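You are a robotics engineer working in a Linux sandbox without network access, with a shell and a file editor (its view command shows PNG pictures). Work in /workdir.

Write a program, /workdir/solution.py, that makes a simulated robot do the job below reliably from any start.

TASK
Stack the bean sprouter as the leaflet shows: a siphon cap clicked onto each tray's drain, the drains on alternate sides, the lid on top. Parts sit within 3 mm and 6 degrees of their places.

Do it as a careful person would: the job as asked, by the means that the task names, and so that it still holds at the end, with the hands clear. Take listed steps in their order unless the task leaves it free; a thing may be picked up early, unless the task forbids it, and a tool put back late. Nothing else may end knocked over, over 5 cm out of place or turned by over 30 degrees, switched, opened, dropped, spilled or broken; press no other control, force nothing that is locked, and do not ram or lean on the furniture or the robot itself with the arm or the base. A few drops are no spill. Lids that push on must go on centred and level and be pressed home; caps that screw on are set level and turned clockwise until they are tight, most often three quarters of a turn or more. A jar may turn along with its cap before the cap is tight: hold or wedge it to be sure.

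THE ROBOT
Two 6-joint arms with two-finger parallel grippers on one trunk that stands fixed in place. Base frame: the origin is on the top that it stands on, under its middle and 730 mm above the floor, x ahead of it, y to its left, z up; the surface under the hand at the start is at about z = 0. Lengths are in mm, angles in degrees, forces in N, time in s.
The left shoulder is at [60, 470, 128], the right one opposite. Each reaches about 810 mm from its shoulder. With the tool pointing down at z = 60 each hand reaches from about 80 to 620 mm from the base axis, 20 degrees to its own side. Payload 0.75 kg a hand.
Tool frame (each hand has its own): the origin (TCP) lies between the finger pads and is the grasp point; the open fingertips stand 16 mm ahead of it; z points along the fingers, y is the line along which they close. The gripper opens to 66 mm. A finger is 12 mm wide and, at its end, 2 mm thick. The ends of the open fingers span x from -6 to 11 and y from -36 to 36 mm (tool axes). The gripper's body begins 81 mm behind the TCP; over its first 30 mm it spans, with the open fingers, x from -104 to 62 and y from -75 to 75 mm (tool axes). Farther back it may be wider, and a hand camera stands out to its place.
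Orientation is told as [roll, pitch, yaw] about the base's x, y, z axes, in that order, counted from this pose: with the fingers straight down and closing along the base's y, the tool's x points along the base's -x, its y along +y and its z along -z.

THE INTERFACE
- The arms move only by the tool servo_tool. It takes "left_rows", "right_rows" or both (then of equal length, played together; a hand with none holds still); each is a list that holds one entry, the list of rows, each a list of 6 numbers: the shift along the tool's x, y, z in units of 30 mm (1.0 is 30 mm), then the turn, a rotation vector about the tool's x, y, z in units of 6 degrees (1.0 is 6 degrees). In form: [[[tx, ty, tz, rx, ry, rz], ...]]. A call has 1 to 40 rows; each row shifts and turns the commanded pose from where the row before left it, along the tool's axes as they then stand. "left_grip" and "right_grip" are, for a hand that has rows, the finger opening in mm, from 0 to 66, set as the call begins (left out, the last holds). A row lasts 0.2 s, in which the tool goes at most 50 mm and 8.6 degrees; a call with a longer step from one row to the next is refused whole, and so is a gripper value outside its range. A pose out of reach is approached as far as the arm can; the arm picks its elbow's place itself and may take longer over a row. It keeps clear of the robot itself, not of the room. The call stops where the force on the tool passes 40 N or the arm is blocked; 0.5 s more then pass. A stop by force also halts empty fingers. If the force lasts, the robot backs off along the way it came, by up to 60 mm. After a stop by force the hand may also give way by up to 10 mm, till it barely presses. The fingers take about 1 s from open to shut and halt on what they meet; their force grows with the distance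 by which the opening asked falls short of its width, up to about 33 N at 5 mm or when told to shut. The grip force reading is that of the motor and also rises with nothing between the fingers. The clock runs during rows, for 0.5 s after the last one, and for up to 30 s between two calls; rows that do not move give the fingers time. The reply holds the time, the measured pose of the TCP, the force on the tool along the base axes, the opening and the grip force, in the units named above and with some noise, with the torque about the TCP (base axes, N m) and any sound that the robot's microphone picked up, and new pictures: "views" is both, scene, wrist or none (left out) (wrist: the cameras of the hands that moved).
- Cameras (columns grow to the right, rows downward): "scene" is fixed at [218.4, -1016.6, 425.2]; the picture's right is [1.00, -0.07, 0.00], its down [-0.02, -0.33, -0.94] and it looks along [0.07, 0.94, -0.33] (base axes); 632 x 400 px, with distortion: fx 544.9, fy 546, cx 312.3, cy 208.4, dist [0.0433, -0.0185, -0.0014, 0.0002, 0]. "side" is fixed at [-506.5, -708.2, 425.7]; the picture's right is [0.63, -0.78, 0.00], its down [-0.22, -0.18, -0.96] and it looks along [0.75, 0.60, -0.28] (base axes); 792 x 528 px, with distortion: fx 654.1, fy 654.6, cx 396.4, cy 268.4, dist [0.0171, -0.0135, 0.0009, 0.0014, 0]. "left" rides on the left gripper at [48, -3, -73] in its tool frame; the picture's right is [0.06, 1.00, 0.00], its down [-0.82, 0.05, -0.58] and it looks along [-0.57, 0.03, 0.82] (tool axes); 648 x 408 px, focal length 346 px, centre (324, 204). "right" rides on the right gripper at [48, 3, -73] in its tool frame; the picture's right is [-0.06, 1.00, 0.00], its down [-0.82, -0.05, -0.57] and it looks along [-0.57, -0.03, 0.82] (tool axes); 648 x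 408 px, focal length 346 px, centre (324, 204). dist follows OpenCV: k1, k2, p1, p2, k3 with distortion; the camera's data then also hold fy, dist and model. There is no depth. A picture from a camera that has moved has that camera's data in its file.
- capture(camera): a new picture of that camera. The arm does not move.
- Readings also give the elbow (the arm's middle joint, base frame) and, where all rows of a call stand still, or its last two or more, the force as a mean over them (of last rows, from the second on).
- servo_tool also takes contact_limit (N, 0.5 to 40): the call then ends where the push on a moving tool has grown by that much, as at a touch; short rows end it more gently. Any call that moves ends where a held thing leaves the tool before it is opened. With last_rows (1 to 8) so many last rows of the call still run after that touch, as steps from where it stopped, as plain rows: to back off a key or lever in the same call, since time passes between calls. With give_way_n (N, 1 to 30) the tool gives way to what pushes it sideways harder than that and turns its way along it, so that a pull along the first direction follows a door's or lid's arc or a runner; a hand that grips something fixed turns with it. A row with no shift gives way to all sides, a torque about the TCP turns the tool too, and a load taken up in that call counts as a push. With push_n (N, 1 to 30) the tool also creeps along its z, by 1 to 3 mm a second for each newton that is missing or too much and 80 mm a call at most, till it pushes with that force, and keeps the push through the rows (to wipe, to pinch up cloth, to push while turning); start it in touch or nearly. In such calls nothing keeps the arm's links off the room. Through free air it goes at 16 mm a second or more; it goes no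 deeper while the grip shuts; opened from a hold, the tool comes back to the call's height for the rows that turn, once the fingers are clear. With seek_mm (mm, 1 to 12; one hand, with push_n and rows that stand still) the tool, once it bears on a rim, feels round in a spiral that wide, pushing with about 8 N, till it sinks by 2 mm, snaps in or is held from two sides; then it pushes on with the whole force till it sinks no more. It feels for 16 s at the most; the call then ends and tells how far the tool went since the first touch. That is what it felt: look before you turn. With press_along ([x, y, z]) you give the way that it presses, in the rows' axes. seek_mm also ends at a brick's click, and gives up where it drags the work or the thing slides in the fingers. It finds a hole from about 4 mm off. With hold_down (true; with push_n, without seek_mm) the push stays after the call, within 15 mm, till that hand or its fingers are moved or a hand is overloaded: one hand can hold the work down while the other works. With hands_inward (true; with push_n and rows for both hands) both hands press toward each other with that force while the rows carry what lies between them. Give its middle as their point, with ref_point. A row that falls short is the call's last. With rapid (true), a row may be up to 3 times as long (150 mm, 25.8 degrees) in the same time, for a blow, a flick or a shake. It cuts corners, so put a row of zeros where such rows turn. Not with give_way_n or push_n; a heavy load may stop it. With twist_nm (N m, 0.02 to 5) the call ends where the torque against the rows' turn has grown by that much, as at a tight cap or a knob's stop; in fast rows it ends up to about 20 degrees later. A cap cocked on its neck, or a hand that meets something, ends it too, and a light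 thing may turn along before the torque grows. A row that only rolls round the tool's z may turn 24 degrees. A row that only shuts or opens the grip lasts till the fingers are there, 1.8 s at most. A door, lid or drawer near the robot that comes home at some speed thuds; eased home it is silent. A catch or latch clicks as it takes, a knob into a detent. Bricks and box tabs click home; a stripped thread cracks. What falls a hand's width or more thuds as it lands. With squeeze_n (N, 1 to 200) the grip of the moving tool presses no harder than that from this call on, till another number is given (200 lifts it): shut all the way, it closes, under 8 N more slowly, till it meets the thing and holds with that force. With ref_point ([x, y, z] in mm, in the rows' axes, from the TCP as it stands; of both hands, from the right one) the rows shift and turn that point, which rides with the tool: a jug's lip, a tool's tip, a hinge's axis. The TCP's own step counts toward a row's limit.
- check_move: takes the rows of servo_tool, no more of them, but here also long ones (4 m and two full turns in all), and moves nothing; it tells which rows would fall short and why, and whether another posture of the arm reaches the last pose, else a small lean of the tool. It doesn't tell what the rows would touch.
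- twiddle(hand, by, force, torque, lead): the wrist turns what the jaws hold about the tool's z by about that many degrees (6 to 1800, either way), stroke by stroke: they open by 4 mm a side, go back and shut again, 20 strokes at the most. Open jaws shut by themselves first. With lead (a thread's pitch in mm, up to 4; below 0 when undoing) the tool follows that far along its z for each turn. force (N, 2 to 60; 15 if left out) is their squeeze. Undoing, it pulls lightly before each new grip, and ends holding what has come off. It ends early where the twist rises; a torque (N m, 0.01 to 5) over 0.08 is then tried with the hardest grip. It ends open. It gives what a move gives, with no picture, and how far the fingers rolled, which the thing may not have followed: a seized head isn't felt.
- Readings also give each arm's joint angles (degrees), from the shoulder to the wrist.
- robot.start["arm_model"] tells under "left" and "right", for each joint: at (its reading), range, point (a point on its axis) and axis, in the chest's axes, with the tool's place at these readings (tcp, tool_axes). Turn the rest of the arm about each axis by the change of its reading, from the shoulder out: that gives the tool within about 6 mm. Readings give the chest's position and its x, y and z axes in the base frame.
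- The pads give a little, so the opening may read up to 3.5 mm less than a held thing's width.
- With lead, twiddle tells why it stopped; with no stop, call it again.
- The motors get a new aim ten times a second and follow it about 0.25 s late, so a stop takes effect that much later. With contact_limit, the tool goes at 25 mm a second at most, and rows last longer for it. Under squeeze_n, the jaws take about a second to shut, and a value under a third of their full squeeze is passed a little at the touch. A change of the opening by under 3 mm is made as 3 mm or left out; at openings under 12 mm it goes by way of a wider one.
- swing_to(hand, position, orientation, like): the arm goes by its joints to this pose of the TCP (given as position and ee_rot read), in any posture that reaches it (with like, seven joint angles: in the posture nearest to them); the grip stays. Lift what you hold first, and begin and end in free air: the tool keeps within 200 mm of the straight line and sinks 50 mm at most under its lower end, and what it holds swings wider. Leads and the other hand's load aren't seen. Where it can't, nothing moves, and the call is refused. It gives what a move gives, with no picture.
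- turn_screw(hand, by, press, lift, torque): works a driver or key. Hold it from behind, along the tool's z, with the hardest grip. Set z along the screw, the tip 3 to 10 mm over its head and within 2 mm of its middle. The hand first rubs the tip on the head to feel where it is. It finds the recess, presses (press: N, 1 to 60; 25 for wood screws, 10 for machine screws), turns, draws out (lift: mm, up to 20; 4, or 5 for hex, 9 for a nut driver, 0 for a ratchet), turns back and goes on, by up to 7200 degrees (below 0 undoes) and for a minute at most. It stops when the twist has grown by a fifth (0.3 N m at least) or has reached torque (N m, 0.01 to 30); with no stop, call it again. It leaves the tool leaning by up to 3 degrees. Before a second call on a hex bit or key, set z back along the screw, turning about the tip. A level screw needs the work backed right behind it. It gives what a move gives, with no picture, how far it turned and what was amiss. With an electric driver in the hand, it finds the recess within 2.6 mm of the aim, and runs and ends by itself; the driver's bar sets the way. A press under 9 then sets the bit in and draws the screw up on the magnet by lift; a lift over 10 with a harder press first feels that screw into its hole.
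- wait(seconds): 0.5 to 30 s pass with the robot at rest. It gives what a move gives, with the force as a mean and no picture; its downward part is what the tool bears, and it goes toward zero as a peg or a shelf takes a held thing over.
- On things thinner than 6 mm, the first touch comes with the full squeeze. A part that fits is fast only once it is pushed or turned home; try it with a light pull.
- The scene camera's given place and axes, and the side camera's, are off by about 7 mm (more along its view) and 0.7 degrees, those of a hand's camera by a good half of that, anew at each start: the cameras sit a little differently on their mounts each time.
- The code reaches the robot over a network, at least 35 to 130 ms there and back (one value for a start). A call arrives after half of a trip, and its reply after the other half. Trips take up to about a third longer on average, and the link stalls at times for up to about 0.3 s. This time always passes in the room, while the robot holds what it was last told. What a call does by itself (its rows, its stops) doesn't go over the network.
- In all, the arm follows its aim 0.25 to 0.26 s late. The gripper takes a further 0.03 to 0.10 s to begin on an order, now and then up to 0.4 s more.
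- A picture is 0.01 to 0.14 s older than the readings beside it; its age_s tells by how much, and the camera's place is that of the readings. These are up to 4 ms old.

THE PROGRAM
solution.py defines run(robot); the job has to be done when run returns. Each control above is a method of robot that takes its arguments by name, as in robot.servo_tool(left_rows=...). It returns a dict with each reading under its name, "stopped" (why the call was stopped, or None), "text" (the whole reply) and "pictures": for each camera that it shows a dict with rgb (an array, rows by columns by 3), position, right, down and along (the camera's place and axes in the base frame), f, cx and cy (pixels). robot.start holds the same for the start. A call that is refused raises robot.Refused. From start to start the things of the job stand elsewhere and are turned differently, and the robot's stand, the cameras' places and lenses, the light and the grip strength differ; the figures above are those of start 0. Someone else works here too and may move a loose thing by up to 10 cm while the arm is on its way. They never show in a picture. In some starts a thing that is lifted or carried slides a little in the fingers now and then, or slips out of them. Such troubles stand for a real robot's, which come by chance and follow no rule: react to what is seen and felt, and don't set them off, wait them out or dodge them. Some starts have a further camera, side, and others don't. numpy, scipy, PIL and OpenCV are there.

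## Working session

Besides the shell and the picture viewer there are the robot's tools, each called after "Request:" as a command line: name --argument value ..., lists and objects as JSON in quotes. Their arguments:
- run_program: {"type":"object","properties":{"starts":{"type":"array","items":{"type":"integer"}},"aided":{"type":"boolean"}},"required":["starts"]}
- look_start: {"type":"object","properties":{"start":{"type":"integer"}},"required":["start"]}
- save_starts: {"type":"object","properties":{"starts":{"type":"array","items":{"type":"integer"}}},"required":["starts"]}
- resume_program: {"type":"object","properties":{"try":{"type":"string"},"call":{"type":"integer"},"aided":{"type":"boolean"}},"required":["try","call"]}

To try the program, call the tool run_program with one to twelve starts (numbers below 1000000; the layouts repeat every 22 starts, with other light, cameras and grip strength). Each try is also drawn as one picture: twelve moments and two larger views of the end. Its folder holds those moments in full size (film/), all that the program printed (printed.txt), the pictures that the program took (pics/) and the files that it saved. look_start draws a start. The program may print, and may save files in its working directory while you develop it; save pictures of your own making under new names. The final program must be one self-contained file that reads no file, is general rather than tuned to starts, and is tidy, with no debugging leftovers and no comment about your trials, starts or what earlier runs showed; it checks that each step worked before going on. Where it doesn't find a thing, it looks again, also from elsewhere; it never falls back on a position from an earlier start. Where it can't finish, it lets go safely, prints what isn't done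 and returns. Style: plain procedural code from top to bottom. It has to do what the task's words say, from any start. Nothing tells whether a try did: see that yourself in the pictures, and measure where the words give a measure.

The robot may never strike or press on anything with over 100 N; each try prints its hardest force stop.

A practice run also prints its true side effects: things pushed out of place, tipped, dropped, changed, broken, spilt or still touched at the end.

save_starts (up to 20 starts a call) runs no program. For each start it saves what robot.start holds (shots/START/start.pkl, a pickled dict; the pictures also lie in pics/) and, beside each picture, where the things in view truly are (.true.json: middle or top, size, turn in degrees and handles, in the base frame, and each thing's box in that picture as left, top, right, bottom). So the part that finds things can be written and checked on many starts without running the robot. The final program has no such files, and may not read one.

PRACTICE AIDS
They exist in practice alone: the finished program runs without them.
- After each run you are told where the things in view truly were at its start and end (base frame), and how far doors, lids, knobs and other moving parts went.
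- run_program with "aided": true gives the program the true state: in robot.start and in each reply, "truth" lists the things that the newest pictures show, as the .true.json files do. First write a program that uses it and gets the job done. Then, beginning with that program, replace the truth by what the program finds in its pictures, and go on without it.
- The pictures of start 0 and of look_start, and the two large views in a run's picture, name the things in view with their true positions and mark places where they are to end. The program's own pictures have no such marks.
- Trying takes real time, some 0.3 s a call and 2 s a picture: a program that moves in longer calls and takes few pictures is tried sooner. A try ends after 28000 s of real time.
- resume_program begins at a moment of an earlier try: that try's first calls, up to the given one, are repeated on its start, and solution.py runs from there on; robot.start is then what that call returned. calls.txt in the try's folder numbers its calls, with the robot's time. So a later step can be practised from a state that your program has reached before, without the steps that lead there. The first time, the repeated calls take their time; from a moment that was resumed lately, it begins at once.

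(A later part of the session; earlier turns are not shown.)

```bash
cd /workdir && cat src/p6_steps.py
```

```text
# ---------------------------------------------------------------- looking for things

SURVEY = [(380, -390, -20, 15, 360), (370, -420, -90, 20, 350), (190, -390, -120, 25, 340), (260, -200, -90, 20, 330),
          (400, -120, 10, 15, 330), (300, -30, 20, 30, 360), (330, -180, 45, 25, 360), (230, 0, 90, 30, 350),
          (240, -10, 150, 25, 330), (160, -160, 180, 20, 340), (310, -370, 130, 10, 330)]


def views_from(hand, poses):
    """Pictures from those of the poses to which there is a free way."""
    views = []
    for pose in poses:
        if find_way(hand, pose):
            go(hand, pose)
            views.append(look(hand))
    go(hand, park(hand))
    return views


def sweep(hand, turned=0):
    """Pictures of this hand's half of the table."""
    side = SIDE[hand]
    return views_from(hand, [view_pose(hand, (x, y * side, 20), bearing * side + turned, slant, distance)
                             for x, y, bearing, slant, distance in SURVEY])


def views_round(hand, place):
    """Pictures of a place from three sides."""
    poses = [pose for pose, _, _ in viewpoints(hand, place, (15, 30), 340, obstacles(hand), 12)]
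    chosen = sorted(poses, key=lambda pose: travel(hand, pose))[:1]
    while 0 < len(chosen) < 3:
        chosen.append(max(poses, key=lambda pose: min(np.linalg.norm(pose - other) for other in chosen)))
    return views_from(hand, chosen)


def look_at(hand, target, slants, distance, cost=lambda sight: 0):
    """A picture of the target from the viewpoint that is best for the cost, a free sight and the way to it."""
    boxes, options = obstacles(hand), []
    for pose, _, _ in viewpoints(hand, target, slants, distance, boxes):
        sight = unit(carry(pose, MOUNT[hand][:3, 3]) - target)
        blocked = max(0, 11 - distances(target + np.arange(27, distance, 4)[:, None] * sight, boxes).min())
        options.append((cost(sight) + 100 * blocked + travel(hand, pose) + whim(40), pose))
    if not options:
        raise Retry('the %s hand has no room to look' % hand)
    go(hand, min(options, key=lambda option: option[0])[1])
    return look(hand)


def nearer_hand(place):
    return 'left' if place[1] > 0 else 'right'


def loose_caps():
    return [name for name in CAPS if name in where]


def tidy(pose):
    """A cap's pose with a small lean taken for a fault of the eye."""
    axis = pose[:3, 2]
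    return cap_frame(pose[:3, 3], posture(pose) * UP if posture(pose) else unit(axis * [1, 1, abs(axis[2]) > .17]))


def note_caps(views):
    """Notes the caps in the views that are not known yet. True if all are known then."""
    tray = stack[-1]
    if tray in TRAYS and tray not in capped:
        offsets = [cap_offset(view, where[tray]) for view in views if in_picture(view, carry(where[tray], DRAIN))]
        offsets = [offset for offset in offsets if offset is not None]
        if offsets and np.linalg.norm(np.median(offsets, 0)) < 6:
            capped.append(tray)
    for place in red_places(views):
        names = [name for name in CAPS if name not in where]
        known = [where[name][:3, 3] for name in loose_caps()] + [carry(where[name], DRAIN) for name in capped]
        if len(known) < 3 and all(np.linalg.norm((place - other)[:2]) > 15 for other in known):
            found = fit_cap(views, place)
            if found and all(np.linalg.norm(found[0][:3, 3] - other) > 15 for other in known):
                where[names[0]] = tidy(found[0])
    return len(loose_caps()) + len(capped) >= 3


def move_stack(pose):
    """Notes a new place for the stack, from the pose of its top part."""
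    change = level(pose, 0) @ inverse(level(where[stack[-1]], 0))
    for name in stack:
        where[name] = change @ where[name]


def note_box(views, name):
    """Notes a tray's, the dish's or the lid's new pose, on the table or on the stack. True if the views show it."""
    old = where[name]
    near = (np.linalg.norm(GRID[..., :2] - old[:2, 3], axis=2) < 260).astype(np.float32)
    twin = {'dish': 'lid', 'lid': 'dish'}.get(name)
    heights = [old[2, 3]] if name in stack else [0, 15, where[stack[-1]][2, 3] + TOP[stack[-1]]]
    areas = [blank_out(near, where[twin], 75, 55) if twin and z < 20 else near for z in heights]
    score, _, fits = max((find_box(views, name, area, (20, 20, 8, 8, 8, 10), z) for area, z in zip(areas, heights)),
                         key=lambda found: found[0])
    if not fits:
        return False
    pose = facing(max(fits, key=merit)['pose'], old)
    if name in TRAYS and name not in capped and sprout_side(views, name, pose) < 0:
        pose = pose @ turn(2, 180)
    note('found', name, pose[:3, 3], heading(pose[:3, 0]), lean(pose), score)
    if name in stack:
        move_stack(pose)
    else:
        where[name] = level(pose, 0) if lean(pose) < 4 and pose[2, 3] < 6 else pose
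    return True


def find_again(name):
    """Looks for a lost thing round its last place, then all over the table."""
    place = where[name][:3, 3]
    hand, views = nearer_hand(place - [0, 60 * name.startswith('cap'), 0]), []
    if name.startswith('cap'):
        del where[name]
    for stage in range(3):
        views += views_round(hand, place + 10 * UP) if stage == 0 else sweep(hand if stage == 1 else OTHER[hand])
        if name == 'rack':
            return note_rack(views, np.linalg.norm(GRID - place, axis=2) < 200)
        if note_box(views, name) if name in TOP else note_caps(views):
            return None
    if name in TOP and name not in stack:
        raise GiveUp('the %s is nowhere to be seen' % name)
    return None


def miss(name):
    """Gives the present step up, as a thing is not where it should be."""
    lost.append(name)
    raise Retry('%s is not where it was' % name)


def expect_nothing_moved():
    if lost:
        raise Retry('%s has moved' % lost[0])


def survey(_):
    """Looks over the whole table, and once more from other sides if a part does not show."""
    views = []
    for turned in (0, 15):
        views += sweep('left', turned) + sweep('right', turned)
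        where.clear()
        make_sense_of(views)
        missing = [name for name in TOP if name not in where]
        if not missing and note_caps(views):
            break
    lost.clear()
    if missing:
        raise GiveUp('not found: ' + ', '.join(missing))


# ---------------------------------------------------------------- taking and letting go

def holds(hand):
    size = arm[hand]['size']
    return max(size - 4, .6) < opening(hand) < size + 2.5


def take(hand, name, grasp, width, size, pose):
    """Goes down from just above the grasp, shuts the fingers and lifts; pose is the thing's."""
    check(hand, settle(hand, raised(grasp, 22), 1.5, 3))
    slide(hand, raised(grasp, 2), width)
    check(hand, settle(hand, grasp, 1.2, 3))
    set_grip(hand, 0)
    arm[hand].update(size=size, width=width)
    note('grip', name, opening(hand), to_steps(inverse(grasp) @ tool(hand))[:3])
    if not holds(hand):
        miss(name)
    where[name] = pose
    arm[hand].update(load=name, held=inverse(tool(hand)) @ pose)
    slide(hand, raised(tool(hand), 25))


def let_go(hand, width):
    where[arm[hand]['load']] = tool(hand) @ arm[hand]['held']
    arm[hand]['load'] = None
    set_grip(hand, width)
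    slide(hand, raised(tool(hand), 35))


def put_down(hand, goal):
    """Sets the load down from just above its goal."""
    name, pose = arm[hand]['load'], goal @ inverse(arm[hand]['held'])
    slide(hand, over(hand, pose, 8))
    lower(hand, pose[2, 3] - 1)
    ease_off(hand)
    let_go(hand, min(arm[hand]['width'], opening(hand) + 18))
    where[name] = shift(*where[name][:2, 3] - goal[:2, 3], 0) @ goal


def drop_off(hand):
    """Lowers the load onto whatever is below it and lets go."""
    name, boxes = arm[hand]['load'], obstacles(hand)
    points, depth = carry(tool(hand), np.vstack([load_points(hand), hand_points(opening(hand))])), 0
    while min(distances(points - depth * UP, boxes).min(), points[:, 2].min() - depth) > 1:
        depth += 1
    follow(hand, line(hand, tool(hand), raised(tool(hand), -depth)), 8.)
    lost.append(name)
    let_go(hand, opening(hand) + 18)


def clear_hand(hand):
    """Puts back what the hand holds, or notes it as lost where it fell, and parks the hand."""
    state, name = arm[hand], arm[hand]['load']
    if name:
        set_grip(hand, 0)
        place, spins = where[name][:3, 3], range(0, 360, 30) if name.startswith('cap') else [0]
        goals = (shift(*place) @ turn(2, spin) @ shift(*-place) @ where[name] for spin in spins)
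        goal = next((goal for goal in goals if find_way(hand, raised(goal, 30) @ inverse(state['held']))), None)
        if not holds(hand):
            where[name], state['load'] = level(tool(hand) @ state['held'], 0), None
            lost.append(name)
        elif goal is None:
            drop_off(hand)
        else:
            go(hand, raised(goal, 30) @ inverse(state['held']), 20.)
            put_down(hand, goal)
    if np.linalg.norm(tool(hand)[:3, 3] - park(hand)[:3, 3]) > 25:
        if state['grip'] == 0 and opening(hand) > .6:
            set_grip(hand, opening(hand) + 14)
        go(hand, park(hand))
    if state['grip'] < 66:
        set_grip(hand, 66)


# ---------------------------------------------------------------- trays and lid

SEATED = 4.3


def seats_of(name):
    """A tray's drain has to be on the other side than the one below. The first goes the way round that suits all."""
    pose = seat(name, where[BELOW[name]])
    if name != 'green':
        return [pose @ turn(2, 180)] + [pose] * (name == 'lid')

    def ease(first):
        layers = [raised(first, 40 * k) @ turn(2, 180 * k) for k in range(3)]
        scores = [plan_carry(nearer_hand(where[tray][:3, 3]), tray, [layers[k]], dict(zip(TRAYS[:k], layers)))[0]
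                  for k, tray in enumerate(TRAYS)]
        drain = carry(layers[2], DRAIN)
        press = max((score for score, _, _ in ways_to_press(drain)), default=-60)
        stretch = np.linalg.norm(drain[:2] - [60, -470])
        return sum(scores) + 2 * min(scores) + 3 * press - max(0, stretch - 480) / 3

    return [max((pose, pose @ turn(2, 180)), key=ease)]


def plan_box(name):
    """Looks at a tray or the lid. Gives the hand, the grasp and the seat for it."""
    seats, hand = seats_of(name), nearer_hand(where[name][:3, 3])
    hand = max(HANDS, key=lambda other: plan_carry(other, name, seats)[0] + 8 * (other == hand))
    view = look_at(hand, where[name][:3, 3] + 20 * UP, (15, 30), 310)
    fit = fit_box(view, name, where[name], (15, 15, .3 if where[name][2, 3] < 3 else 2, .5, .5, 8), (45, 24, 12, 6))
    if not fit or fit['match'] < .5:
        miss(name)
    note('look', name, to_steps(inverse(where[name]) @ fit['pose']), round(fit['match'], 2), round(fit['whole'], 2), '%.1f' % sprout_side([view], name, fit['pose']))
    where[name] = fit['pose']
    if name in TRAYS and sprout_side([view], name, fit['pose']) < -.5:
        where[name] = where[name] @ turn(2, 180)
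    expect_nothing_moved()
    score, grasp, goal = plan_carry(hand, name, seats)
    if grasp is None:
        raise Retry('no grasp takes the %s to its seat' % name)
    note('plan', hand, '%.0f' % score, (grasp @ PAD)[:3, 3], '%.0f' % lean(grasp @ DOWN), thickness(name, grasp))
    return hand, grasp, goal


def take_box(hand, name, grasp):
    """Takes a tray or the lid, after a last look from just above it."""
    go(hand, raised(where[name] @ grasp, 45))
    fit = fit_box(look(hand), name, where[name], (8, 8, 2, 1, 1, 4), (20, 10, 6))
    note('above', fit and (to_steps(inverse(where[name]) @ fit['pose']), round(fit['match'], 2), round(fit['whole'], 2)))
    if not fit or fit['match'] < .4 or np.linalg.norm(fit['pose'][:3, 3] - where[name][:3, 3]) > 9:
        miss(name)
    expect_nothing_moved()
    take(hand, name, where[name] @ grasp, thickness(name, grasp) + 30, thickness(name, grasp), where[name])


def watch_pose(eye, name, holder):
    """Where the idle hand goes to see the other one, whose tool is at the holder's pose, set a part on the stack."""
    lower_pose = where[BELOW[name]]
    target = lower_pose[:3, 3] + 40 * UP
    other_hand = np.vstack([carry(raised(holder, z), hand_points(40)) for z in (0, 45)])

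    def cost(viewpoint):
        pose, bearing, slant = viewpoint
        beside = np.abs(carry(inverse(lower_pose) @ pose, MOUNT[eye][:3, 3])[:2]) - [75, 55]
        grazing = np.clip(np.minimum(beside + 20, 65 - beside), 0, 25).sum()
        room = distances(other_hand, as_boxes(arm_boxes(eye, pose))).min()
        behind = abs(wrap(bearing - heading(holder[:3, 3] - target))) * (name != 'lid')
        tried = sum(max(0, 200 - np.linalg.norm(pose[:3, 3] - place)) for place in poor_viewpoints)
        return (grazing + behind / 8 + abs(slant - 45) / 2 + max(0, 15 - in_range(solve(eye, pose)))
                + 2 * max(0, 30 - room) + tried / 8 + whim(4))

    options = viewpoints(eye, target, (35, 45, 55), 320, obstacles(eye, other_at=holder), 33 if name == 'lid' else 27)
    pose = next((pose for pose, _, _ in sorted(options, key=cost)[:6] if find_way(eye, pose)), None)
    if pose is None:
        raise Retry('the %s hand has no room to watch' % eye)
    return pose


def wiggle(hand, goal, radius):
    """Takes the load round its goal in a spiral that dies away."""
    share = np.linspace(0, 1, 41)[1:]
    sizes = radius * np.minimum(1, np.minimum(4 * share, 2.2 * (1 - share)))
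    path = [goal @ shift(size * np.cos(angle), size * np.sin(angle), 0) @ turn(2, .3 * size * np.sin(angle * 5 / 3))
            for size, angle in zip(sizes, 8 * np.pi * share)]
    check(hand, follow(hand, [solve(hand, pose @ inverse(arm[hand]['held'])) for pose in path], 2.))


def gap(goal, pose):
    """How far the highest corner stands above its seat, or the middle beside it."""
    off = inverse(goal) @ pose
    return max(carry(off, ring(75, 55, 5, 0, 2))[:, 2].max(), np.linalg.norm(off[:2, 3]) - 1)


def fit_part(view, name, guess):
    """The pose of a tray or the lid that may be tilted; None if the picture does not show it near the guess."""
    if name == 'lid':
        fit = fit_lid(view, guess, (6, 6, 6, 3, 3, 3))
    else:
        fit = fit_outline(view, name, guess, (6, 6, 6, 3, 3, 3), (40, 24, 12, 6))
    note('  part', fit and (to_steps(inverse(DEV['goal']) @ fit['pose']), round(fit['match'], 2), 'gap %.1f' % gap(DEV['goal'], fit['pose'])))
    return fit['pose'] if fit and fit['match'] > (.3 if name == 'lid' else .4) else None


def watch(hand):
    """The pose of this hand's load as the other hand's camera sees it."""
    state = arm[hand]
    pose = fit_part(look(OTHER[hand]), state['load'], tool(hand) @ state['held'])
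    if not holds(hand):
        raise Retry('the %s has left the fingers' % state['load'])
    if pose is None:
        poor_viewpoints.append(tool(OTHER[hand])[:3, 3])
        raise Retry('the %s is not seen in the hand' % state['load'])
    state['held'] = inverse(tool(hand)) @ pose
    return pose
< truncated lines 341-359 >
..., lid):
    """The lid's seat straight above the lowest parts of the stack, at the height at which this camera sees the lid."""
    usual = facing(seat('lid', where['orange']), lid)
    rise = lid[2, 3] - usual[2, 3]
    green = fit_outline(view, 'green', raised(where['green'], rise), (5, 5, .05, .02, .02, 1), (12, 6))
    if green is None:
        return level(lid, lid[2, 3])
    guess = level(green['pose'], rise)
    dish = fit_outline(view, 'dish', guess, (1, 1, .05, .02, .02, .5), ()) or green
    note('  base', [(f['pose'][:2, 3], round(f['match'], 2)) for f in (green, dish)], shear())
    return level(shift(*(guess[:3, 3] + 2 * dish['pose'][:3, 3]) / 3 - usual[:3, 3]) @ usual, lid[2, 3])


def straighten(hand, goal):
    """Each seat has some play. Swaying the lid, just clear of its seat, about the stack's middle lines the trays up."""
    state, eye = arm[hand], OTHER[hand]
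    middle = stack_middle(look(eye), goal)
    for _ in range(4):
        set_grip(hand, 0)
        z = min(watch(hand)[2, 3], goal[2, 3])
        for sway in (3, -2, 1, 0):
            pose = level(middle, z + 2) @ shift(sway, sway, 0)
            check(hand, settle(hand, pose @ inverse(state['held']), .7, 6, .4))
        ease_off(hand)
        set_grip(hand, state['size'] + 20)
        view = look(eye)
        lid = fit_part(view, 'lid', middle)
        if lid is None:
            break
        middle = stack_middle(view, lid)
        note('  off', (lid - middle)[:3, 3])
        if np.linalg.norm((lid - middle)[:2, 3]) < 1.1 and gap(level(middle, goal[2, 3]), lid) < SEATED:
            break
    return level(middle, goal[2, 3])


def covered(name):
    """Whether something lies on this part of the stack."""
    return name in stack and any(where[other][2, 3] > where[name][2, 3] + 20 for other in TOP
                                 if np.linalg.norm((where[other] - where[name])[:2, 3]) < 70)


def stack_up(name):
    """Sets a tray or the lid on the stack, while the other hand's camera guides it and checks its seat."""
    free_caps()
    hand, grasp, goal = plan_box(name)
    eye, below = OTHER[hand], BELOW[name]
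    go(eye, watch_pose(eye, name, goal @ grasp))
    take_box(hand, name, grasp)
    DEV['tag'] = 'ref ' + name
    fit = fit_outline(look(eye), below, where[below], (8, 8, 3, .15, .15, 5))
    DEV['tag'] = 'set ' + name
    if not fit or fit['match'] < (.2 if covered(below) else .4):
        miss(below)
    note('ref', to_steps(inverse(where[below]) @ fit['pose']), round(fit['match'], 2), round(fit['whole'], 2))
    goal = DEV['goal'] = facing(seat(name, fit['pose']), goal)
    move_stack(fit['pose'])
    go(hand, raised(goal, 32) @ inverse(arm[hand]['held']))
    watch(hand)
    nest(hand, goal)
    if name == 'lid':
        goal = straighten(hand, goal)
    let_go(hand, arm[hand]['size'] + 22)
    DEV['tag'] = 'after ' + name
    pose = fit_part(look(eye), name, where[name])
    DEV['tag'] = ''
    if pose is None:
        poor_viewpoints.append(tool(eye)[:3, 3])
        miss(name)
    if gap(goal, pose) > SEATED:
        where[name] = pose
        raise Retry('the %s has not stayed in its seat' % name)
    where[name] = facing(seat(name, where[below]), goal)
    stack.append(name)
    move_stack(pose)
    sounds.clear()


# ---------------------------------------------------------------- caps

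def inspect_cap(name):
    """Looks at a cap's end from close by, to be sure of its place and of where its mouth is."""
    pose = where[name]
    view = look_at(nearer_hand(pose[:3, 3] - [0, 60, 0]), pose[:3, 3], (25, 40, 52), 200,
                   lambda sight: -600 * min(abs(sight @ pose[:3, 2]), .8))
    fits = cap_fits([view], pose)
    if not fits:
        miss(name)
    seen, vote = blend(fits, pose, (3, 3, 3, 4, 4, 4)), bore_vote(fits[0])
    note('inspect', name, pose[:3, 3], to_steps(inverse(pose) @ seen), 'vote %.2f' % vote, round(fits[0]['match'], 2))
    where[name] = tidy(cap_frame(seen[:3, 3], seen[:3, 2] * (-1 if vote < 0 else 1)))
    expect_nothing_moved()


def take_cap(hand, name, width, grasp, cap):
    """Takes a cap, after a last look from just above it."""
    set_grip(hand, width)
    go(hand, raised(grasp, 35))
    fits = cap_fits([look(hand)], cap)
    seen = blend(fits, cap, (3, 3, 3, 5, 5, 5))
    note('above cap', seen[:3, 3] - cap[:3, 3], 'axis %.0f' % lean(inverse(cap) @ seen), fits and ('vote %.2f' % bore_vote(fits[0]), round(fits[0]['match'], 2)))
    if not fits or lean(inverse(cap) @ seen) > 12 or bore_vote(fits[0]) < -.5:
        miss(name)
    expect_nothing_moved()
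    move = shift(*seen[:3, 3] - cap[:3, 3])
    take(hand, name, move @ grasp, width, 23 if abs(grasp[:3, 1] @ cap[:3, 2]) > .7 else 18, move @ cap)


def see_held_cap(hand):
    """A picture from the hand, by which the cap's pose between the fingers is brought up to date."""
    state, view = arm[hand], look(hand)
    if not holds(hand):
        raise Retry('the cap has left the fingers')
    for pivot, least in ((0, .35), (25, .6), (-25, .6)):
        guess = tool_of(view) @ PAD @ turn(1, pivot) @ inverse(PAD) @ state['held']
        fit = fit_outline(view, 'cap', guess, (3, .5, 3, 1, 8, 1), (24, 12, 6, 4))
        note('  in hand', pivot, fit and (to_steps(inverse(state['held']) @ state['mount'] @ fit['seen']), round(fit['match'], 2), round(fit['whole'], 2)))
        if fit and fit['match'] > least:
            state['held'] = state['mount'] @ fit['seen']
            break
    return view


def cap_edge(view):
    """The picture row at which the held cap's top ends between the fingers."""
    state = arm[view['hand']]
    middle = project(view, carry(inverse(state['mount']) @ state['held'], CAP_LENGTH / 2 * UP))
    red = pixels(mask_of(view, 'cap'), middle + np.stack(np.meshgrid(np.arange(-5, 6.), np.arange(60.)), -1))
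    return middle[1] + red.mean(1).sum()


def move_cap(hand, name, width, grasp, cap, goal):
    """Takes a cap and sets it down on the table in another pose."""
    take_cap(hand, name, width, grasp, cap)
    go(hand, raised(goal, 30) @ inverse(arm[hand]['held']), 20.)
    DEV['tag'] = 'put'
    see_held_cap(hand)
    DEV['tag'] = ''
    expect_nothing_moved()
    put_down(hand, goal)
    where[name] = tidy(where[name])


def see_tray(view, tray):
    """Notes the stack's place from a picture of the top tray's drain end, and gives that tray's pose."""
    if arm[view['hand']]['load']:
        view['masks']['open'] = hide(view, mask_of(view, 'open'), load_points(view['hand']))
    fit = fit_outline(view, tray, where[tray], (8, 8, 2, .5, .5, 3), (40, 20, 10, 6))
    note('  tray', fit and (to_steps(inverse(where[tray]) @ fit['pose']), round(fit['match'], 2), round(fit['whole'], 2)))
    if not fit or fit['match'] < .4:
        miss(tray)
    offset = hole_offset(view, fit['pose'])
    note('  hole', offset)
    pose = fit['pose'] if offset is None else fit['pose'] @ shift(*offset)
    move_stack(pose)
    return pose


def slip_on(tray):
    """Slips the held cap over the tray's drain and lets go."""
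    state, name, lifted = arm['right'], arm['right']['load'], tool('right')
    mouth, edge, doubted = shift(0, 0, -CAP_LENGTH / 2), None, False
    for aside in ((0, 0), (0, 0), (0, 0), (2, 0), (-2, 0), (0, 2), (0, -2)):
        if edge is None:
            DEV['tag'] = 'lifted'
            edge = cap_edge(see_held_cap('right'))
            room, goal = best_spin(where[tray] @ shift(*DRAIN), state['held'], obstacles('right'))
            note('  spin', '%.0f' % room, '%.0f' % lean(goal @ inverse(state['held']) @ DOWN))
            if room < 2:
                raise Retry('the cap has turned in the fingers')
            go('right', raised(goal, 55) @ inverse(state['held'] @ mouth))
        DEV['tag'] = 'hover ' + tray
        view = look('right')
        DEV['tag'] = 'slip ' + tray
        note('  edge %.1f' % (cap_edge(view) - edge))
        doubted = not doubted and abs(cap_edge(view) - edge) > 4
        if doubted or not holds('right'):
            go('right', lifted)
            edge = None
            continue
        goal[:3, 3] = carry(see_tray(view, tray), DRAIN)
        expect_nothing_moved()
        pose = goal @ shift(*aside, 0) @ inverse(state['held'] @ mouth)
        slide('right', raised(pose, 10))
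        check('right', settle('right', over('right', pose, 6), .8, 16, .25))
        note('  aim', (tool('right') @ state['held'] @ mouth)[:3, 3] - goal[:3, 3], cap_truth(tray))
        stopped = lower('right', pose[2, 3] - 6)
        for _ in range(2):
            if not stopped and tool('right')[2, 3] > pose[2, 3] - 7:
                stopped = bear_down('right', 4)
        note('  low', (tool('right') @ state['held'] @ mouth)[:3, 3] - goal[:3, 3], cap_truth(tray))
        if tool('right')[2, 3] < pose[2, 3] - 5:
            capped.append(tray)
            state['load'] = None
            del where[name]
            set_grip('right', 28)
            return slide('right', raised(tool('right'), 50))
        check('right', stopped)
        slide('right', raised(pose, 55))
    raise Retry('the cap does not go over the drain')


def next_move(name, placed=None):
    """Hand and plan of the move that brings a cap nearer to standing free on its mouth; None if there is none."""
    later = obstacles('right', [name], {'tower': where['dish']}, park('left'))
    for hand in ('right', 'left'):
        boxes = obstacles(hand, [name], placed, park(OTHER[hand]))
        plan = hand == 'right' and plan_standing(name, boxes, later) or plan_laying(hand, name, boxes, later)
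        if plan:
            return hand, plan
    return None


def free_caps():
    """Moves the caps that the grown stack would wall in."""
    for name in loose_caps():
        if not next_move(name, {'tower': where['dish']}) and next_move(name):
            inspect_cap(name)
            move = next_move(name)
            if move:
                clear_hand(OTHER[move[0]])
                move_cap(move[0], name, *move[1])
            for hand in HANDS:
                clear_hand(hand)


def bring_cap(tray):
    """Gets a loose cap to stand on its mouth, takes it from above and slips it over the tray's drain."""
    if not loose_caps():
        note_caps(sweep('right', 15) + sweep('left', 15))

    def ease(name):
        grasps = cap_grasps(name, [0, 20, -20], obstacles('right', [name]))
        in_tray = any(np.linalg.norm((where[name] - where[other])[:2, 3]) < 55 for other in TRAYS)
        return (grasps[0][0] if grasps else -20) + 100 * in_tray + 10 * posture(where[name])

    name = next((name for name in sorted(loose_caps(), key=ease, reverse=True)
                 if plan_fitting(name, tray, obstacles('right', [name])) or next_move(name)), None)
    if name is None:
        raise GiveUp('no loose cap is within reach')
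    inspect_cap(name)
    for _ in range(4):
        plan = plan_fitting(name, tray, obstacles('right', [name], other_at=park('left')))
        move = ('right', plan) if plan else next_move(name)
        if not move:
            break
        clear_hand(OTHER[move[0]])
        if plan:
            take_cap('right', name, *plan)
            return slip_on(tray)
        move_cap(move[0], name, *move[1])
    raise Retry('there is no way to take the cap')


def press_cap(tray):
    """Presses the cap on the drain home with the shut fingertips."""
    expected = carry(where[tray], DRAIN)
    ways = ways_to_press(expected)
    if not ways:
        raise Retry('no hand has room to press the cap')
    _, hand, pose = max(ways, key=lambda way: way[0])
    clear_hand(OTHER[hand])
    go(hand, raised(pose, 45))
    DEV['tag'] = 'press ' + tray
    view = look(hand)
    seen = see_tray(view, tray)
    offset = cap_offset(view, seen)
    note('  on drain', hand, offset, cap_truth(tray))
    if offset is None or np.linalg.norm(offset) > 8:
        capped.remove(tray)
        name = next(name for name in CAPS if name not in where)
        where[name] = shift(*expected)
        miss(name)
    pose = shift(*carry(seen, DRAIN + offset) - expected) @ pose
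    slide(hand, raised(pose, 10), 0)
    check(hand, settle(hand, raised(pose, 6), 1.2, 6, .3))
    stopped = lower(hand, pose[2, 3] - 5)
    for depth in range(8):
        if stopped or 'snap' in ' '.join(sounds):
            break
        stopped = bear_down(hand, 4)
    note('  pressed', depth, (tool(hand) - pose)[:3, 3], set(sounds), reading[hand + '_contact_force'], reading['stopped'], cap_truth(tray))
    slide(hand, raised(pose, 45))
    DEV['tag'] = ''
    if 'snap' not in ' '.join(sounds):
        raise Retry('the cap has not clicked')


def fit_siphon(tray):
    if tray not in capped:
        bring_cap(tray)
    press_cap(tray)


# ---------------------------------------------------------------- the job

def hands_in_turn():
    """The hands in the order in which they can best be parked."""
    return sorted(HANDS, key=lambda hand: (not find_way(hand, park(hand)), bool(arm[hand]['load']),
                                           not find_way(hand, park(hand), [16])))


def persist(step, name, tries=8):
    """Does a step, and begins it anew, with empty hands and all lost things found, when it goes wrong."""
    setbacks.clear()
    poor_viewpoints.clear()
    while len(setbacks) < tries:
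        try:
            for hand in hands_in_turn():
                clear_hand(hand)
            while lost:
                lost.sort(key=lambda other: other in stack)
                if lost[0] in where and not covered(lost[0]):
                    find_again(lost[0])
                lost[:] = [other for other in lost if other != lost[0]]
            return step(name)
        except (Retry, robot.Refused, ValueError, cv2.error) as trouble:
            print('Trying again: %s.' % trouble)
            setbacks.append(trouble)
    raise GiveUp('it went wrong %d times' % tries)


def withdraw(hand):
    """Empties the hand and takes it away, as far as that can be done."""
    for way_out in (clear_hand, drop_off, clear_hand):
        try:
            if way_out is clear_hand or arm[hand]['load']:
                way_out(hand)
        except (Retry, robot.Refused) as trouble:
            print('While letting go: %s.' % trouble)


def run(given):
    global robot
    robot = given
    begin_arms()
    steps = [('find the parts', survey, None)]
    for tray in TRAYS:
        steps.append(('stack the %s tray' % tray, stack_up, tray))
        steps.append(('click a cap into the %s tray' % tray, fit_siphon, tray))
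    steps += [('put the lid on', stack_up, 'lid'), ('clear the hands', lambda _: None, None)]
    for done, (_, step, name) in enumerate(steps):
        try:
            note('==', _)
            persist(step, name)
        except GiveUp as reason:
            for hand in hands_in_turn():
                withdraw(hand)
            print('Giving up: %s. Not done: %s.' % (reason, '; '.join(words for words, _, _ in steps[done:])))
            return
    print('The sprouter is stacked.')
```

```bash
cd /workdir && cat src/p5_move.py src/p4_survey.py
```

```text
# ---------------------------------------------------------------- moving and looking

def park(hand):
    return shift(270, -470 * SIDE[hand], 250) @ DOWN


def check(hand, stopped):
    """Gives the present step up if the arm was stopped, and bars a posture in which it met something."""
    if stopped:
        if 'left the tool' not in stopped:
            arm[hand]['barred'].append(joints(hand))
        raise Retry('the %s arm was stopped: %s' % (hand, stopped))


def go(hand, pose, speed=30.):
    """Moves the tool round all obstacles, and slowly where the way is narrow."""
    path = find_way(hand, pose, [16])
    if path is None:
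        path, speed = find_way(hand, pose, [6, 0]), speed / 2
    if path is None:
        raise Retry('the %s hand has no free way' % hand)
    check(hand, follow(hand, path, speed))
    learn_lead(hand)


def slide(hand, pose, grip=None):
    """Moves the tool slowly on a straight line."""
    check(hand, follow(hand, line(hand, tool(hand), pose, 6.), 8., grip))


def raised(pose, height):
    return shift(0, 0, height) @ pose


def shoulder_turn(hand, q, depth):
    """The turn of the shoulder that lowers the tool by so much."""
    pose, points, axes = chain(hand, q)
    return np.degrees(-depth / np.cross(axes[1], pose[:3, 3] - points[1])[2]) * np.eye(6)[1]


def over(hand, pose, height):
    """The pose from which the shoulder alone brings the tool down to the given one."""
    q = solve(hand, pose)
    return forward(hand, q - shoulder_turn(hand, q, height))


def lower(hand, z):
    """Lowers the tool to this height by the shoulder alone: while the other joints rest, it keeps its line."""
    state, q = arm[hand], motors(hand)
    command = solve(hand, state['command'])
    state['sense'][1] = 1
    command[1] = q[1] + lead(hand, q, state['sense'])[1] - .3
    for _ in range(2):
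        step = shoulder_turn(hand, q, tool(hand)[2, 3] - z)
        stopped = send(hand, [forward(hand, command + step * share) for share in (.25, .5, .75, 1, 1)])
        command = command + step
        if stopped or not .7 < tool(hand)[2, 3] - z < 3:
            break
    return stopped


def ease_off(hand):
    """Takes the shoulder's push off whatever the tool rests on."""
    state, q = arm[hand], motors(hand)
    command = solve(hand, state['command'])
    state['sense'][1] = 0
    command[1] = min(command[1], q[1] + lead(hand, q, state['sense'])[1])
    send(hand, [forward(hand, command)] * 2)


def bear_down(hand, force):
    """Adds to the joints' commands what it takes for the fingertips to push straight down harder by this force."""
    pose, points, axes = chain(hand, motors(hand))
    torque = -force * np.cross(axes, carry(pose @ PAD, [0, 0, 6]) - points)[:, 2] / 1000
    command = solve(hand, arm[hand]['command'])
    return send(hand, [forward(hand, command + share * torque / STIFFNESS) for share in (.33, .67, 1)])


def look(hand):
    """Takes a picture. A big thing in whose place it shows bare table is noted as lost."""
    view = view_of(hand, robot.capture(camera=hand))
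    for name in where:
        size = (60, 11, 8) if name == 'rack' else (65, 45, .7 * TOP[name]) if name in TOP else None
        known = name in lost + stack[:-1] + [arm[holder]['load'] for holder in HANDS]
        if size and not known and bare_share(view, where[name], *size) > .1:
            lost.append(name)
    return view


def viewpoints(hand, target, slants, distance, boxes, aim=20):
    """Poses with room round them from which the hand's camera sees the target, each with its bearing and slant."""
    shape = np.vstack([hand_points(66), load_points(hand)])
    for slant in slants:
        for bearing in range(0, 360, 15):
            pose = view_pose(hand, target, bearing, slant, distance, aim)
            q = solve(hand, pose)
            if in_range(q) > 4 and clearance(hand, [q], boxes, shape) > 22:
                yield pose, bearing, slant


def travel(hand, pose):
    """The longest way that a joint has to turn to get there."""
    return np.abs(solve(hand, pose) - joints(hand)).max()


def pinch(place, bearing, tilt):
    """Tool pose with the pads at the place. The fingers close across the bearing and point along it by the tilt."""
    return shift(*place) @ turn(2, bearing) @ turn(1, -tilt) @ DOWN @ inverse(PAD)


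def room_for(hand, pose, width, boxes, height=35):
    """The room that the hand has on its way straight down to a pose; a joint's degree to spare counts as 2 mm."""
    shape = hand_points(width)
    heights = carry(pose, shape)[:, 2]
    path = [solve(hand, raised(pose, z)) for z in (0, height / 3, height)]
    spare = 2 * min(in_range(q) for q in path)
    if heights.min() < 1 or spare < 0:
        return -1
    return min(clearance(hand, path, boxes, shape, table=False), heights[-len(BODY_POINTS):].min(), spare)


# ---------------------------------------------------------------- choosing grasps

def seat(name, lower_pose):
    return lower_pose @ shift(0, 0, TOP[BELOW[name]] - FOOT)


def thickness(name, grasp):
    """How much of a tray's wall or of the lid's knob this grasp has between the jaws."""
    return 3 if name in TRAYS else 44 if abs(grasp[0, 1]) > .7 else 16


def plan_carry(hand, name, seats, placed=None):
    """Score, grasp and seat of the best way to take a tray by a wall, or the lid by its knob, to one of the seats."""
    best = (-99, None, None)
    boxes = obstacles(hand, [name], placed, park(OTHER[hand]))
    walls = [((0, -53.5, 35), 0), ((0, 53.5, 35), 0), ((-73.5, 0, 35), 90), ((73.5, 0, 35), 90)]
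    for place, along in [((0, 0, 23), 0), ((0, 0, 23), 90)] if name == 'lid' else walls:
        for bearing in (along, along + 180):
            for tilt in (0, -10, 10, -20, 20, -30, 30):
                grasp = pinch(place, bearing, tilt)
                start, size = where[name] @ grasp, thickness(name, grasp)
                room = min(room_for(hand, start, size + 30, boxes, 60), room_for(hand, raised(start, 45), 66, boxes, 0))
                for pose in seats if room > 4 else ():
                    least = min(room, room_for(hand, pose @ grasp, size + 22, boxes))
                    way = np.abs(solve(hand, start) - solve(hand, pose @ grasp)).max()
                    score = min(least, 26) - abs(tilt) / 4 - way / 40 - along / 9 + whim(1)
                    if least > 4 and score > best[0]:
                        best = score, grasp, pose
    return best


def posture(pose):
    """1 for a cap that stands on its mouth, -1 for one on its closed end, 0 for one that lies."""
    return int(pose[2, 2] / .85)


def cap_grasps(name, tilts, boxes, hand='right'):
    """Room, opening, tool pose and the cap's pose, with its y along the jaws, for each grasp; the roomiest first."""
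    pose, grasps = where[name], []
    if posture(pose):
        sides = [(bearing, 18) for bearing in range(0, 360, 30)]
    else:
        sides = [(heading(pose[:3, 2]) + turned, size) for turned, size in ((0, 18), (180, 18), (90, 23), (270, 23))]
    for bearing, size in sides:
        cap = shift(*pose[:3, 3]) @ turn(2, bearing) @ turn(1, 90 - 90 * posture(pose)) if posture(pose) else pose
        for tilt in tilts:
            tips = 6 * np.cos(np.radians(tilt)) + 5 * abs(np.sin(np.radians(tilt)))
            place = pose[:3, 3] + (5.5 * UP if posture(pose) else 2 * (size == 18) * pose[:3, 2] + (tips - 6) * UP)
            for higher in (0, 3):
                grasp = pinch(place + higher * UP, bearing, tilt)
                room, width = max((min(room_for(hand, grasp, size + 2 * gap, boxes), gap), size + 2 * gap)
                                  for gap in (13, 7, 4))
                if room > 0:
                    grasps.append((room - 2 * higher - (size - 18) / 2 - (tilt / 30) ** 2 + whim(1), width, grasp, cap))
                if room > 5:
                    break
    return sorted(grasps, key=lambda grasp: -grasp[0])


def free_spots(near, boxes):
    """Places on the table with room round them, the nearest first."""
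    spots = np.array([(x, y, 9.) for x in range(130, 480, 30) for y in range(-530, -40, 30)])
    spots = spots[distances(spots, boxes) > 32]
    return spots[np.argsort(np.linalg.norm(spots - near, axis=1))]


def plan_standing(name, boxes, later):
    """Opening, grasp, cap pose and goal of a move that stands a lying cap on its mouth; None if there is none.

    The goal is clear of the later obstacles too.
    """
    if posture(where[name]):
        return None
    for room, width, grasp, cap in cap_grasps(name, (45, 50, -45), boxes):
        held = inverse(grasp) @ cap
        if room < 5 or carry(shift(0, 0, CAP_LENGTH / 2) @ inverse(held), hand_points(width))[:, 2].min() < 3:
            continue
        for x, y, _ in free_spots(cap[:3, 3], later):
            if max(room_for('right', pinch((x, y, 17), bearing, 0), 44, later) for bearing in (0, 90, 270)) > 15:
                goals = [shift(x, y, CAP_LENGTH / 2) @ turn(2, spin) for spin in range(0, 360, 30)]
                rooms = [min(room_for('right', goal @ inverse(held), 36, boxes), 18) for goal in goals]
                if max(rooms) > 9:
                    start = solve('right', grasp)
                    ways = [np.abs(solve('right', goal @ inverse(held)) - start).max() for goal in goals]
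                    return width, grasp, cap, goals[np.argmax(rooms - np.divide(ways, 50))]
    return None


def plan_laying(hand, name, boxes, later):
    """The same for a move that lays a cap where the right hand can stand it up later."""
    tilts = (45, -45) if posture(where[name]) else range(-60, 61, 15)
    for _, width, grasp, cap in cap_grasps(name, tilts, boxes, hand)[:8]:
        held = inverse(grasp) @ cap
        for spot in free_spots(cap[:3, 3], later):
            for yaw in range(0, 360, 30):
                if min(room_for('right', pinch(spot + 2 * UP, yaw + off, 45), 44, later) for off in (-12, 12)) > 13:
                    for spin in (0, 180):
                        goal = cap_frame(spot, -turn(2, yaw)[:3, 0]) @ turn(2, spin)
                        if room_for(hand, goal @ inverse(held), 36, boxes) > 10:
                            return width, grasp, cap, goal
    return None


def best_spin(drain, held, boxes):
    """The room that there is to bring a held cap down on the top of a drain, and the turn of its mouth for that."""
    goals = [drain @ turn(2, spin) for spin in range(0, 360, 15)]
    rooms = [room_for('right', goal @ shift(0, 0, -5) @ inverse(held), 28, boxes, 72) for goal in goals]
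    return max(rooms), goals[np.argmax(rooms)]


def ways_to_press(drain):
    """Score, hand and tool pose of each way to set the fingertips' lowest edge on the middle of a drain's cap."""
    ways = []
    for hand in HANDS:
        boxes = obstacles(hand, other_at=park(OTHER[hand]))
        for tilt in (0, 12, -12):
            for bearing in range(0, 360, 15):
                pose = pinch(drain + 12 * UP, bearing, tilt) @ shift(-5 * np.sign(tilt), 0, -6)
                room = min(room_for(hand, pose, 0, boxes, 55), 15)
                ways += [(room - 2 * abs(tilt) - travel(hand, pose) / 15 + whim(2), hand, pose)] * bool(room > 2)
    return ways


def plan_fitting(name, tray, boxes):
    """Opening, grasp and cap pose for taking a standing cap to a tray's drain; None if there are none."""
    best, plan = 3, None
    for tilt in (0, 10, -10, 20, -20, 30) if posture(where[name]) == 1 else ():
        for room, width, grasp, cap in cap_grasps(name, [tilt], boxes)[:1]:
            room_at_drain, _ = best_spin(where[tray] @ shift(*DRAIN), inverse(grasp) @ cap, boxes)
            score = min(room_at_drain, 2 * room, 24) - abs(tilt) / 5
            if score > best:
                best, plan = score, (width, grasp, cap)
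    return plan


def map_of(views, kind, heights):
    maps = np.array([from_above(view, kind, heights) for view in views])
    return maps.sum(0) / (np.abs(maps).sum(0) + .5)


def in_picture(view, point, margin=0):
    seen = carry(inverse(camera_of(view)), point)
    place = project(view, seen)
    return 20 < seen[2] < 520 and (place > margin).all() and (place < 2 * view['centre'] - margin).all()


def good_fits(views, name, guess, spread, reaches=(24, 12, 6)):
    fits = [fit_box(view, name, guess, spread, reaches) for view in views if in_picture(view, guess[:3, 3], -40)]
    return [fit for fit in fits if fit and fit['match'] > .5 and fit['whole'] > .3]


def merit(fit):
    return fit['whole'] * fit['match'] ** 2


def facing(pose, like):
    """A box's pose or the same turned half round, whichever is nearer to the other pose."""
    return pose if pose[:3, 0] @ like[:3, 0] > 0 else pose @ turn(2, 180)


# ---------------------------------------------------------------- calibration

SAG_USUAL = np.array([0, 0, -.3, .5, .5, 0])
SAG_SPREAD = np.array([.01, .3, .5, .7, .7, .01])


def calibrate(fits):
    """Finds the joints' zero errors and sag, and the places of the things on the table, that suit all fits."""
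    names = sorted({fit['name'] for fit in fits})
    spread = np.r_[np.tile(np.r_[np.full(6, 2.), SAG_SPREAD], 2), np.full(3 * len(names), 1e3)]
    for tolerance in (300, 100, 30, 12, 12, 12, 12):
        normal = np.diag(1 / spread ** 2)
        pull = np.concatenate([np.r_[arm[hand]['zero'], arm[hand]['sag'] - SAG_USUAL] for hand in HANDS])
        pull = np.r_[pull, np.zeros(3 * len(names))] / spread ** 2
        for fit in fits:
            hand, q = fit['view']['hand'], fit['view']['q']
            pose, points, axes = chain(hand, q + bend(hand, q))
            seen = pose @ arm[hand]['mount'] @ fit['seen']
            turned = seen[:3, :3]
            miss = to_steps(inverse(facing(where[fit['name']], seen)) @ seen)
            by_joint = np.hstack([np.radians(np.cross(axes, seen[:3, 3] - points)) @ turned, axes @ turned]).T
            slope = np.zeros((6, len(spread)))
            first, thing = 12 * HANDS.index(hand), 24 + 3 * names.index(fit['name'])
            slope[:, first:first + 12] = np.hstack([by_joint, by_joint * gravity(hand, q)])
            slope[:3, thing:thing + 2], slope[5, thing + 2] = -turned[:2].T, -1
            noise = np.linalg.inv(fit['information'] + np.eye(6) / 400) + .1 ** 2 * by_joint @ by_joint.T
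            weight = np.linalg.inv(noise)
            weight /= 1 + miss @ weight @ miss / tolerance
            normal += slope.T @ weight @ slope
            pull += slope.T @ weight @ miss
        step = -np.linalg.solve(normal, pull)
        for hand, change in zip(HANDS, step[:24].reshape(2, 2, 6)):
            arm[hand].update(zero=arm[hand]['zero'] + change[0], sag=arm[hand]['sag'] + change[1])
        for name, (x, y, yaw) in zip(names, step[24:].reshape(-1, 3)):
            where[name] = shift(x, y, 0) @ where[name] @ turn(2, yaw)


def blank_out(evidence, pose, half_x, half_y):
    inside = (np.abs(carry(inverse(pose), GRID)[..., :2]) < [half_x, half_y]).all(2)
    return np.where(inside, -1, evidence).astype(np.float32)


def table_area(views):
    """Map with 1 on the table and 0 beside it."""
    bare = cv2.morphologyEx((map_of(views, 'table', (0,)) > .3).astype(np.uint8), cv2.MORPH_OPEN, np.ones((7, 7)))
    return cv2.fillConvexPoly(np.zeros(bare.shape, np.float32), cv2.convexHull(cv2.findNonZero(bare)), 1)


def find_box(views, name, area, spread, z=0.):
    """Score, pose and fits of that rectangle of a thing's colour, at this height, which its outline suits best."""
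    evidence = np.where(area > 0, map_of(views, name, (z + FLOOR, z + TOP[name] - 1)), -.5).astype(np.float32)
    best, guesses = (.5, None, []), []
    for _ in range(3):
        guesses.append(shift(0, 0, z) @ best_box(evidence, 75, 55))
        evidence = blank_out(evidence, guesses[-1], 75, 55)
    for guess in guesses + [guesses[0] @ turn(2, 90)]:
        fits = good_fits(views, name, guess, spread, (45, 24, 12, 6) if spread[0] > 10 else (24, 12, 6))
        fits = [fit for fit in fits if abs(fit['pose'][2, 3] - z) < 4 * spread[2] and lean(fit['pose']) < 4 * spread[3]]
        score = sum(map(merit, fits))
        if score > best[0]:
            best = score, guess, fits
    return best


def sprout_side(views, name, pose):
    """How much more ragged the tray's floor is at its -x end, where the sprouts lie, than at its drain's end."""
    x, y = np.mgrid[22:58:4., -28:29:4.].reshape(2, -1)
    patch, votes = np.column_stack([x, y, np.full(len(x), 14.)]), []
    for view in views:
        camera = camera_of(view)
        eye, ends = carry(inverse(pose), camera[:3, 3]), []
        grey = np.log(image_of(view).mean(2) + 8)
        ragged = np.abs(cv2.GaussianBlur(grey, (0, 0), .9) - cv2.GaussianBlur(grey, (0, 0), 2.5))
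        for points in (patch * [-1, 1, 1], patch):
            at_rim = points + (eye - points) * (TOP[name] - 14) / (eye[2] - 14)
            places = project(view, carry(inverse(camera) @ pose, points))
            seen = (np.abs(at_rim[:, :2]) < [68, 48]).all(1) & (pixels(mask_of(view, 'open'), places)[0] > .9)
            if seen.mean() > .3 and eye[2] > 60 and np.linalg.norm(eye) < 480:
                ends.append(np.median(pixels(ragged, places)[0][seen]) + .003)
        if len(ends) == 2:
            votes.append(np.log(ends[0] / ends[1]))
    return float(np.sum(votes))


def note_rack(views, area):
    evidence = np.where(area > 0, (map_of(views, 'rack', (9,)) - map_of(views, 'table', (9,))) / 2, -.5)
    for name in TOP:
        evidence = blank_out(evidence, where[name], 80, 60) if name in where else evidence
    where['rack'] = best_box(evidence, 70, 20)


def make_sense_of(views):
    """Calibrates both arms on the pictures and notes where the big things are."""
    for hand in HANDS:
        own = [view for view in views if view['hand'] == hand]
        arm[hand]['gain'] = balance(own)
        arm[hand]['mount'] = find_mount(own)
    fits = []
    for names, spread in ((TRAYS, (20, 20, 15, 5, 5, 8)), (('dish', 'lid'), (8, 8, 4, 1.5, 1.5, 5))):
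        area = table_area(views)
        for name in names:
            _, where[name], found = find_box(views, name, area + (name not in TRAYS), spread)
            fits += found
            if not found:
                del where[name]
        calibrate(fits)
    for _ in range(2):
        calibrate([fit for name in TOP if name in where
                   for fit in good_fits(views, name, where[name], (8, 8, 6, 2, 2, 4))])
    for name in TRAYS:
        if name in where and sprout_side(views, name, where[name]) < 0:
            where[name] = where[name] @ turn(2, 180)
    pose = best_box(-map_of(views, 'table', (0,)), 210, 96.5)
    where['leaflet'] = facing(pose, turn(2, heading(pose[:3, 3]) - 90))
    note_rack(views, area)


def bare_share(view, pose, half_x, half_y, z):
    """The share of a rectangle in whose place the view shows bare table."""
    x, y = np.mgrid[-1:1:15j, -1:1:11j].reshape(2, -1)
    seen = carry(inverse(camera_of(view)) @ pose, np.column_stack([x * half_x, y * half_y, z + 0 * x]))
    bare = pixels(mask_of(view, 'table') * mask_of(view, 'open'), project(view, seen))[0]
    return np.mean(bare * (seen[:, 2] > 20) * (seen[:, 2] < 450))
```

```bash
cd /workdir && export OMP_NUM_THREADS=1; ls runs | tail -15; ls runs/048_start206; cat runs/048_start206/printed.txt; grep -n -i "stop\|force" runs/048_start206/calls.txt | head -20; sed -n 338,362p src/p6_steps.py
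```

```text
047_start197
047_start198
047_start199
048_start204
048_start205
048_start206
048_start207
048_start208
048_start209
048_start210
048_start211
048_start212
048_start213
048_start214
048_start215
calls.txt
film
film.png
pics
printed.txt
solution.py
Trying again: yellow is not where it was.
Trying again: the right arm was stopped: stopped in row 2 (right hand): the force on the tool passed its limit at 40 N (the readings are from after the stop); the commanded pose is now the measured one.
The sprouter is stacked.
        raise Retry('the %s is not seen in the hand' % state['load'])
    state['held'] = inverse(tool(hand)) @ pose
    return pose


def nest(hand, goal):
    """Lowers the load from just above its goal and works it into its seat."""
    state = arm[hand]
    for within, rounds in ((2, 3), (.9, 12)):
        check(hand, settle(hand, over(hand, raised(goal, FOOT) @ inverse(state['held']), 6), within, rounds, .3))
        watch(hand)
    expect_nothing_moved()
    check(hand, lower(hand, (goal @ inverse(state['held']))[2, 3] - 1))
    for radius, most in ((3, 2.2), (5, SEATED), (6, SEATED)):
        if gap(goal, watch(hand)) < most:
            return
        wiggle(hand, raised(goal, -1), radius)
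    if gap(goal, watch(hand)) > SEATED:
        raise Retry('the %s does not go into its seat' % state['load'])


def stack_middle(view, lid):
    """The lid's seat straight above the lowest parts of the stack, at the height at which this camera sees the lid."""
    usual = facing(seat('lid', where['orange']), lid)
    rise = lid[2, 3] - usual[2, 3]
```

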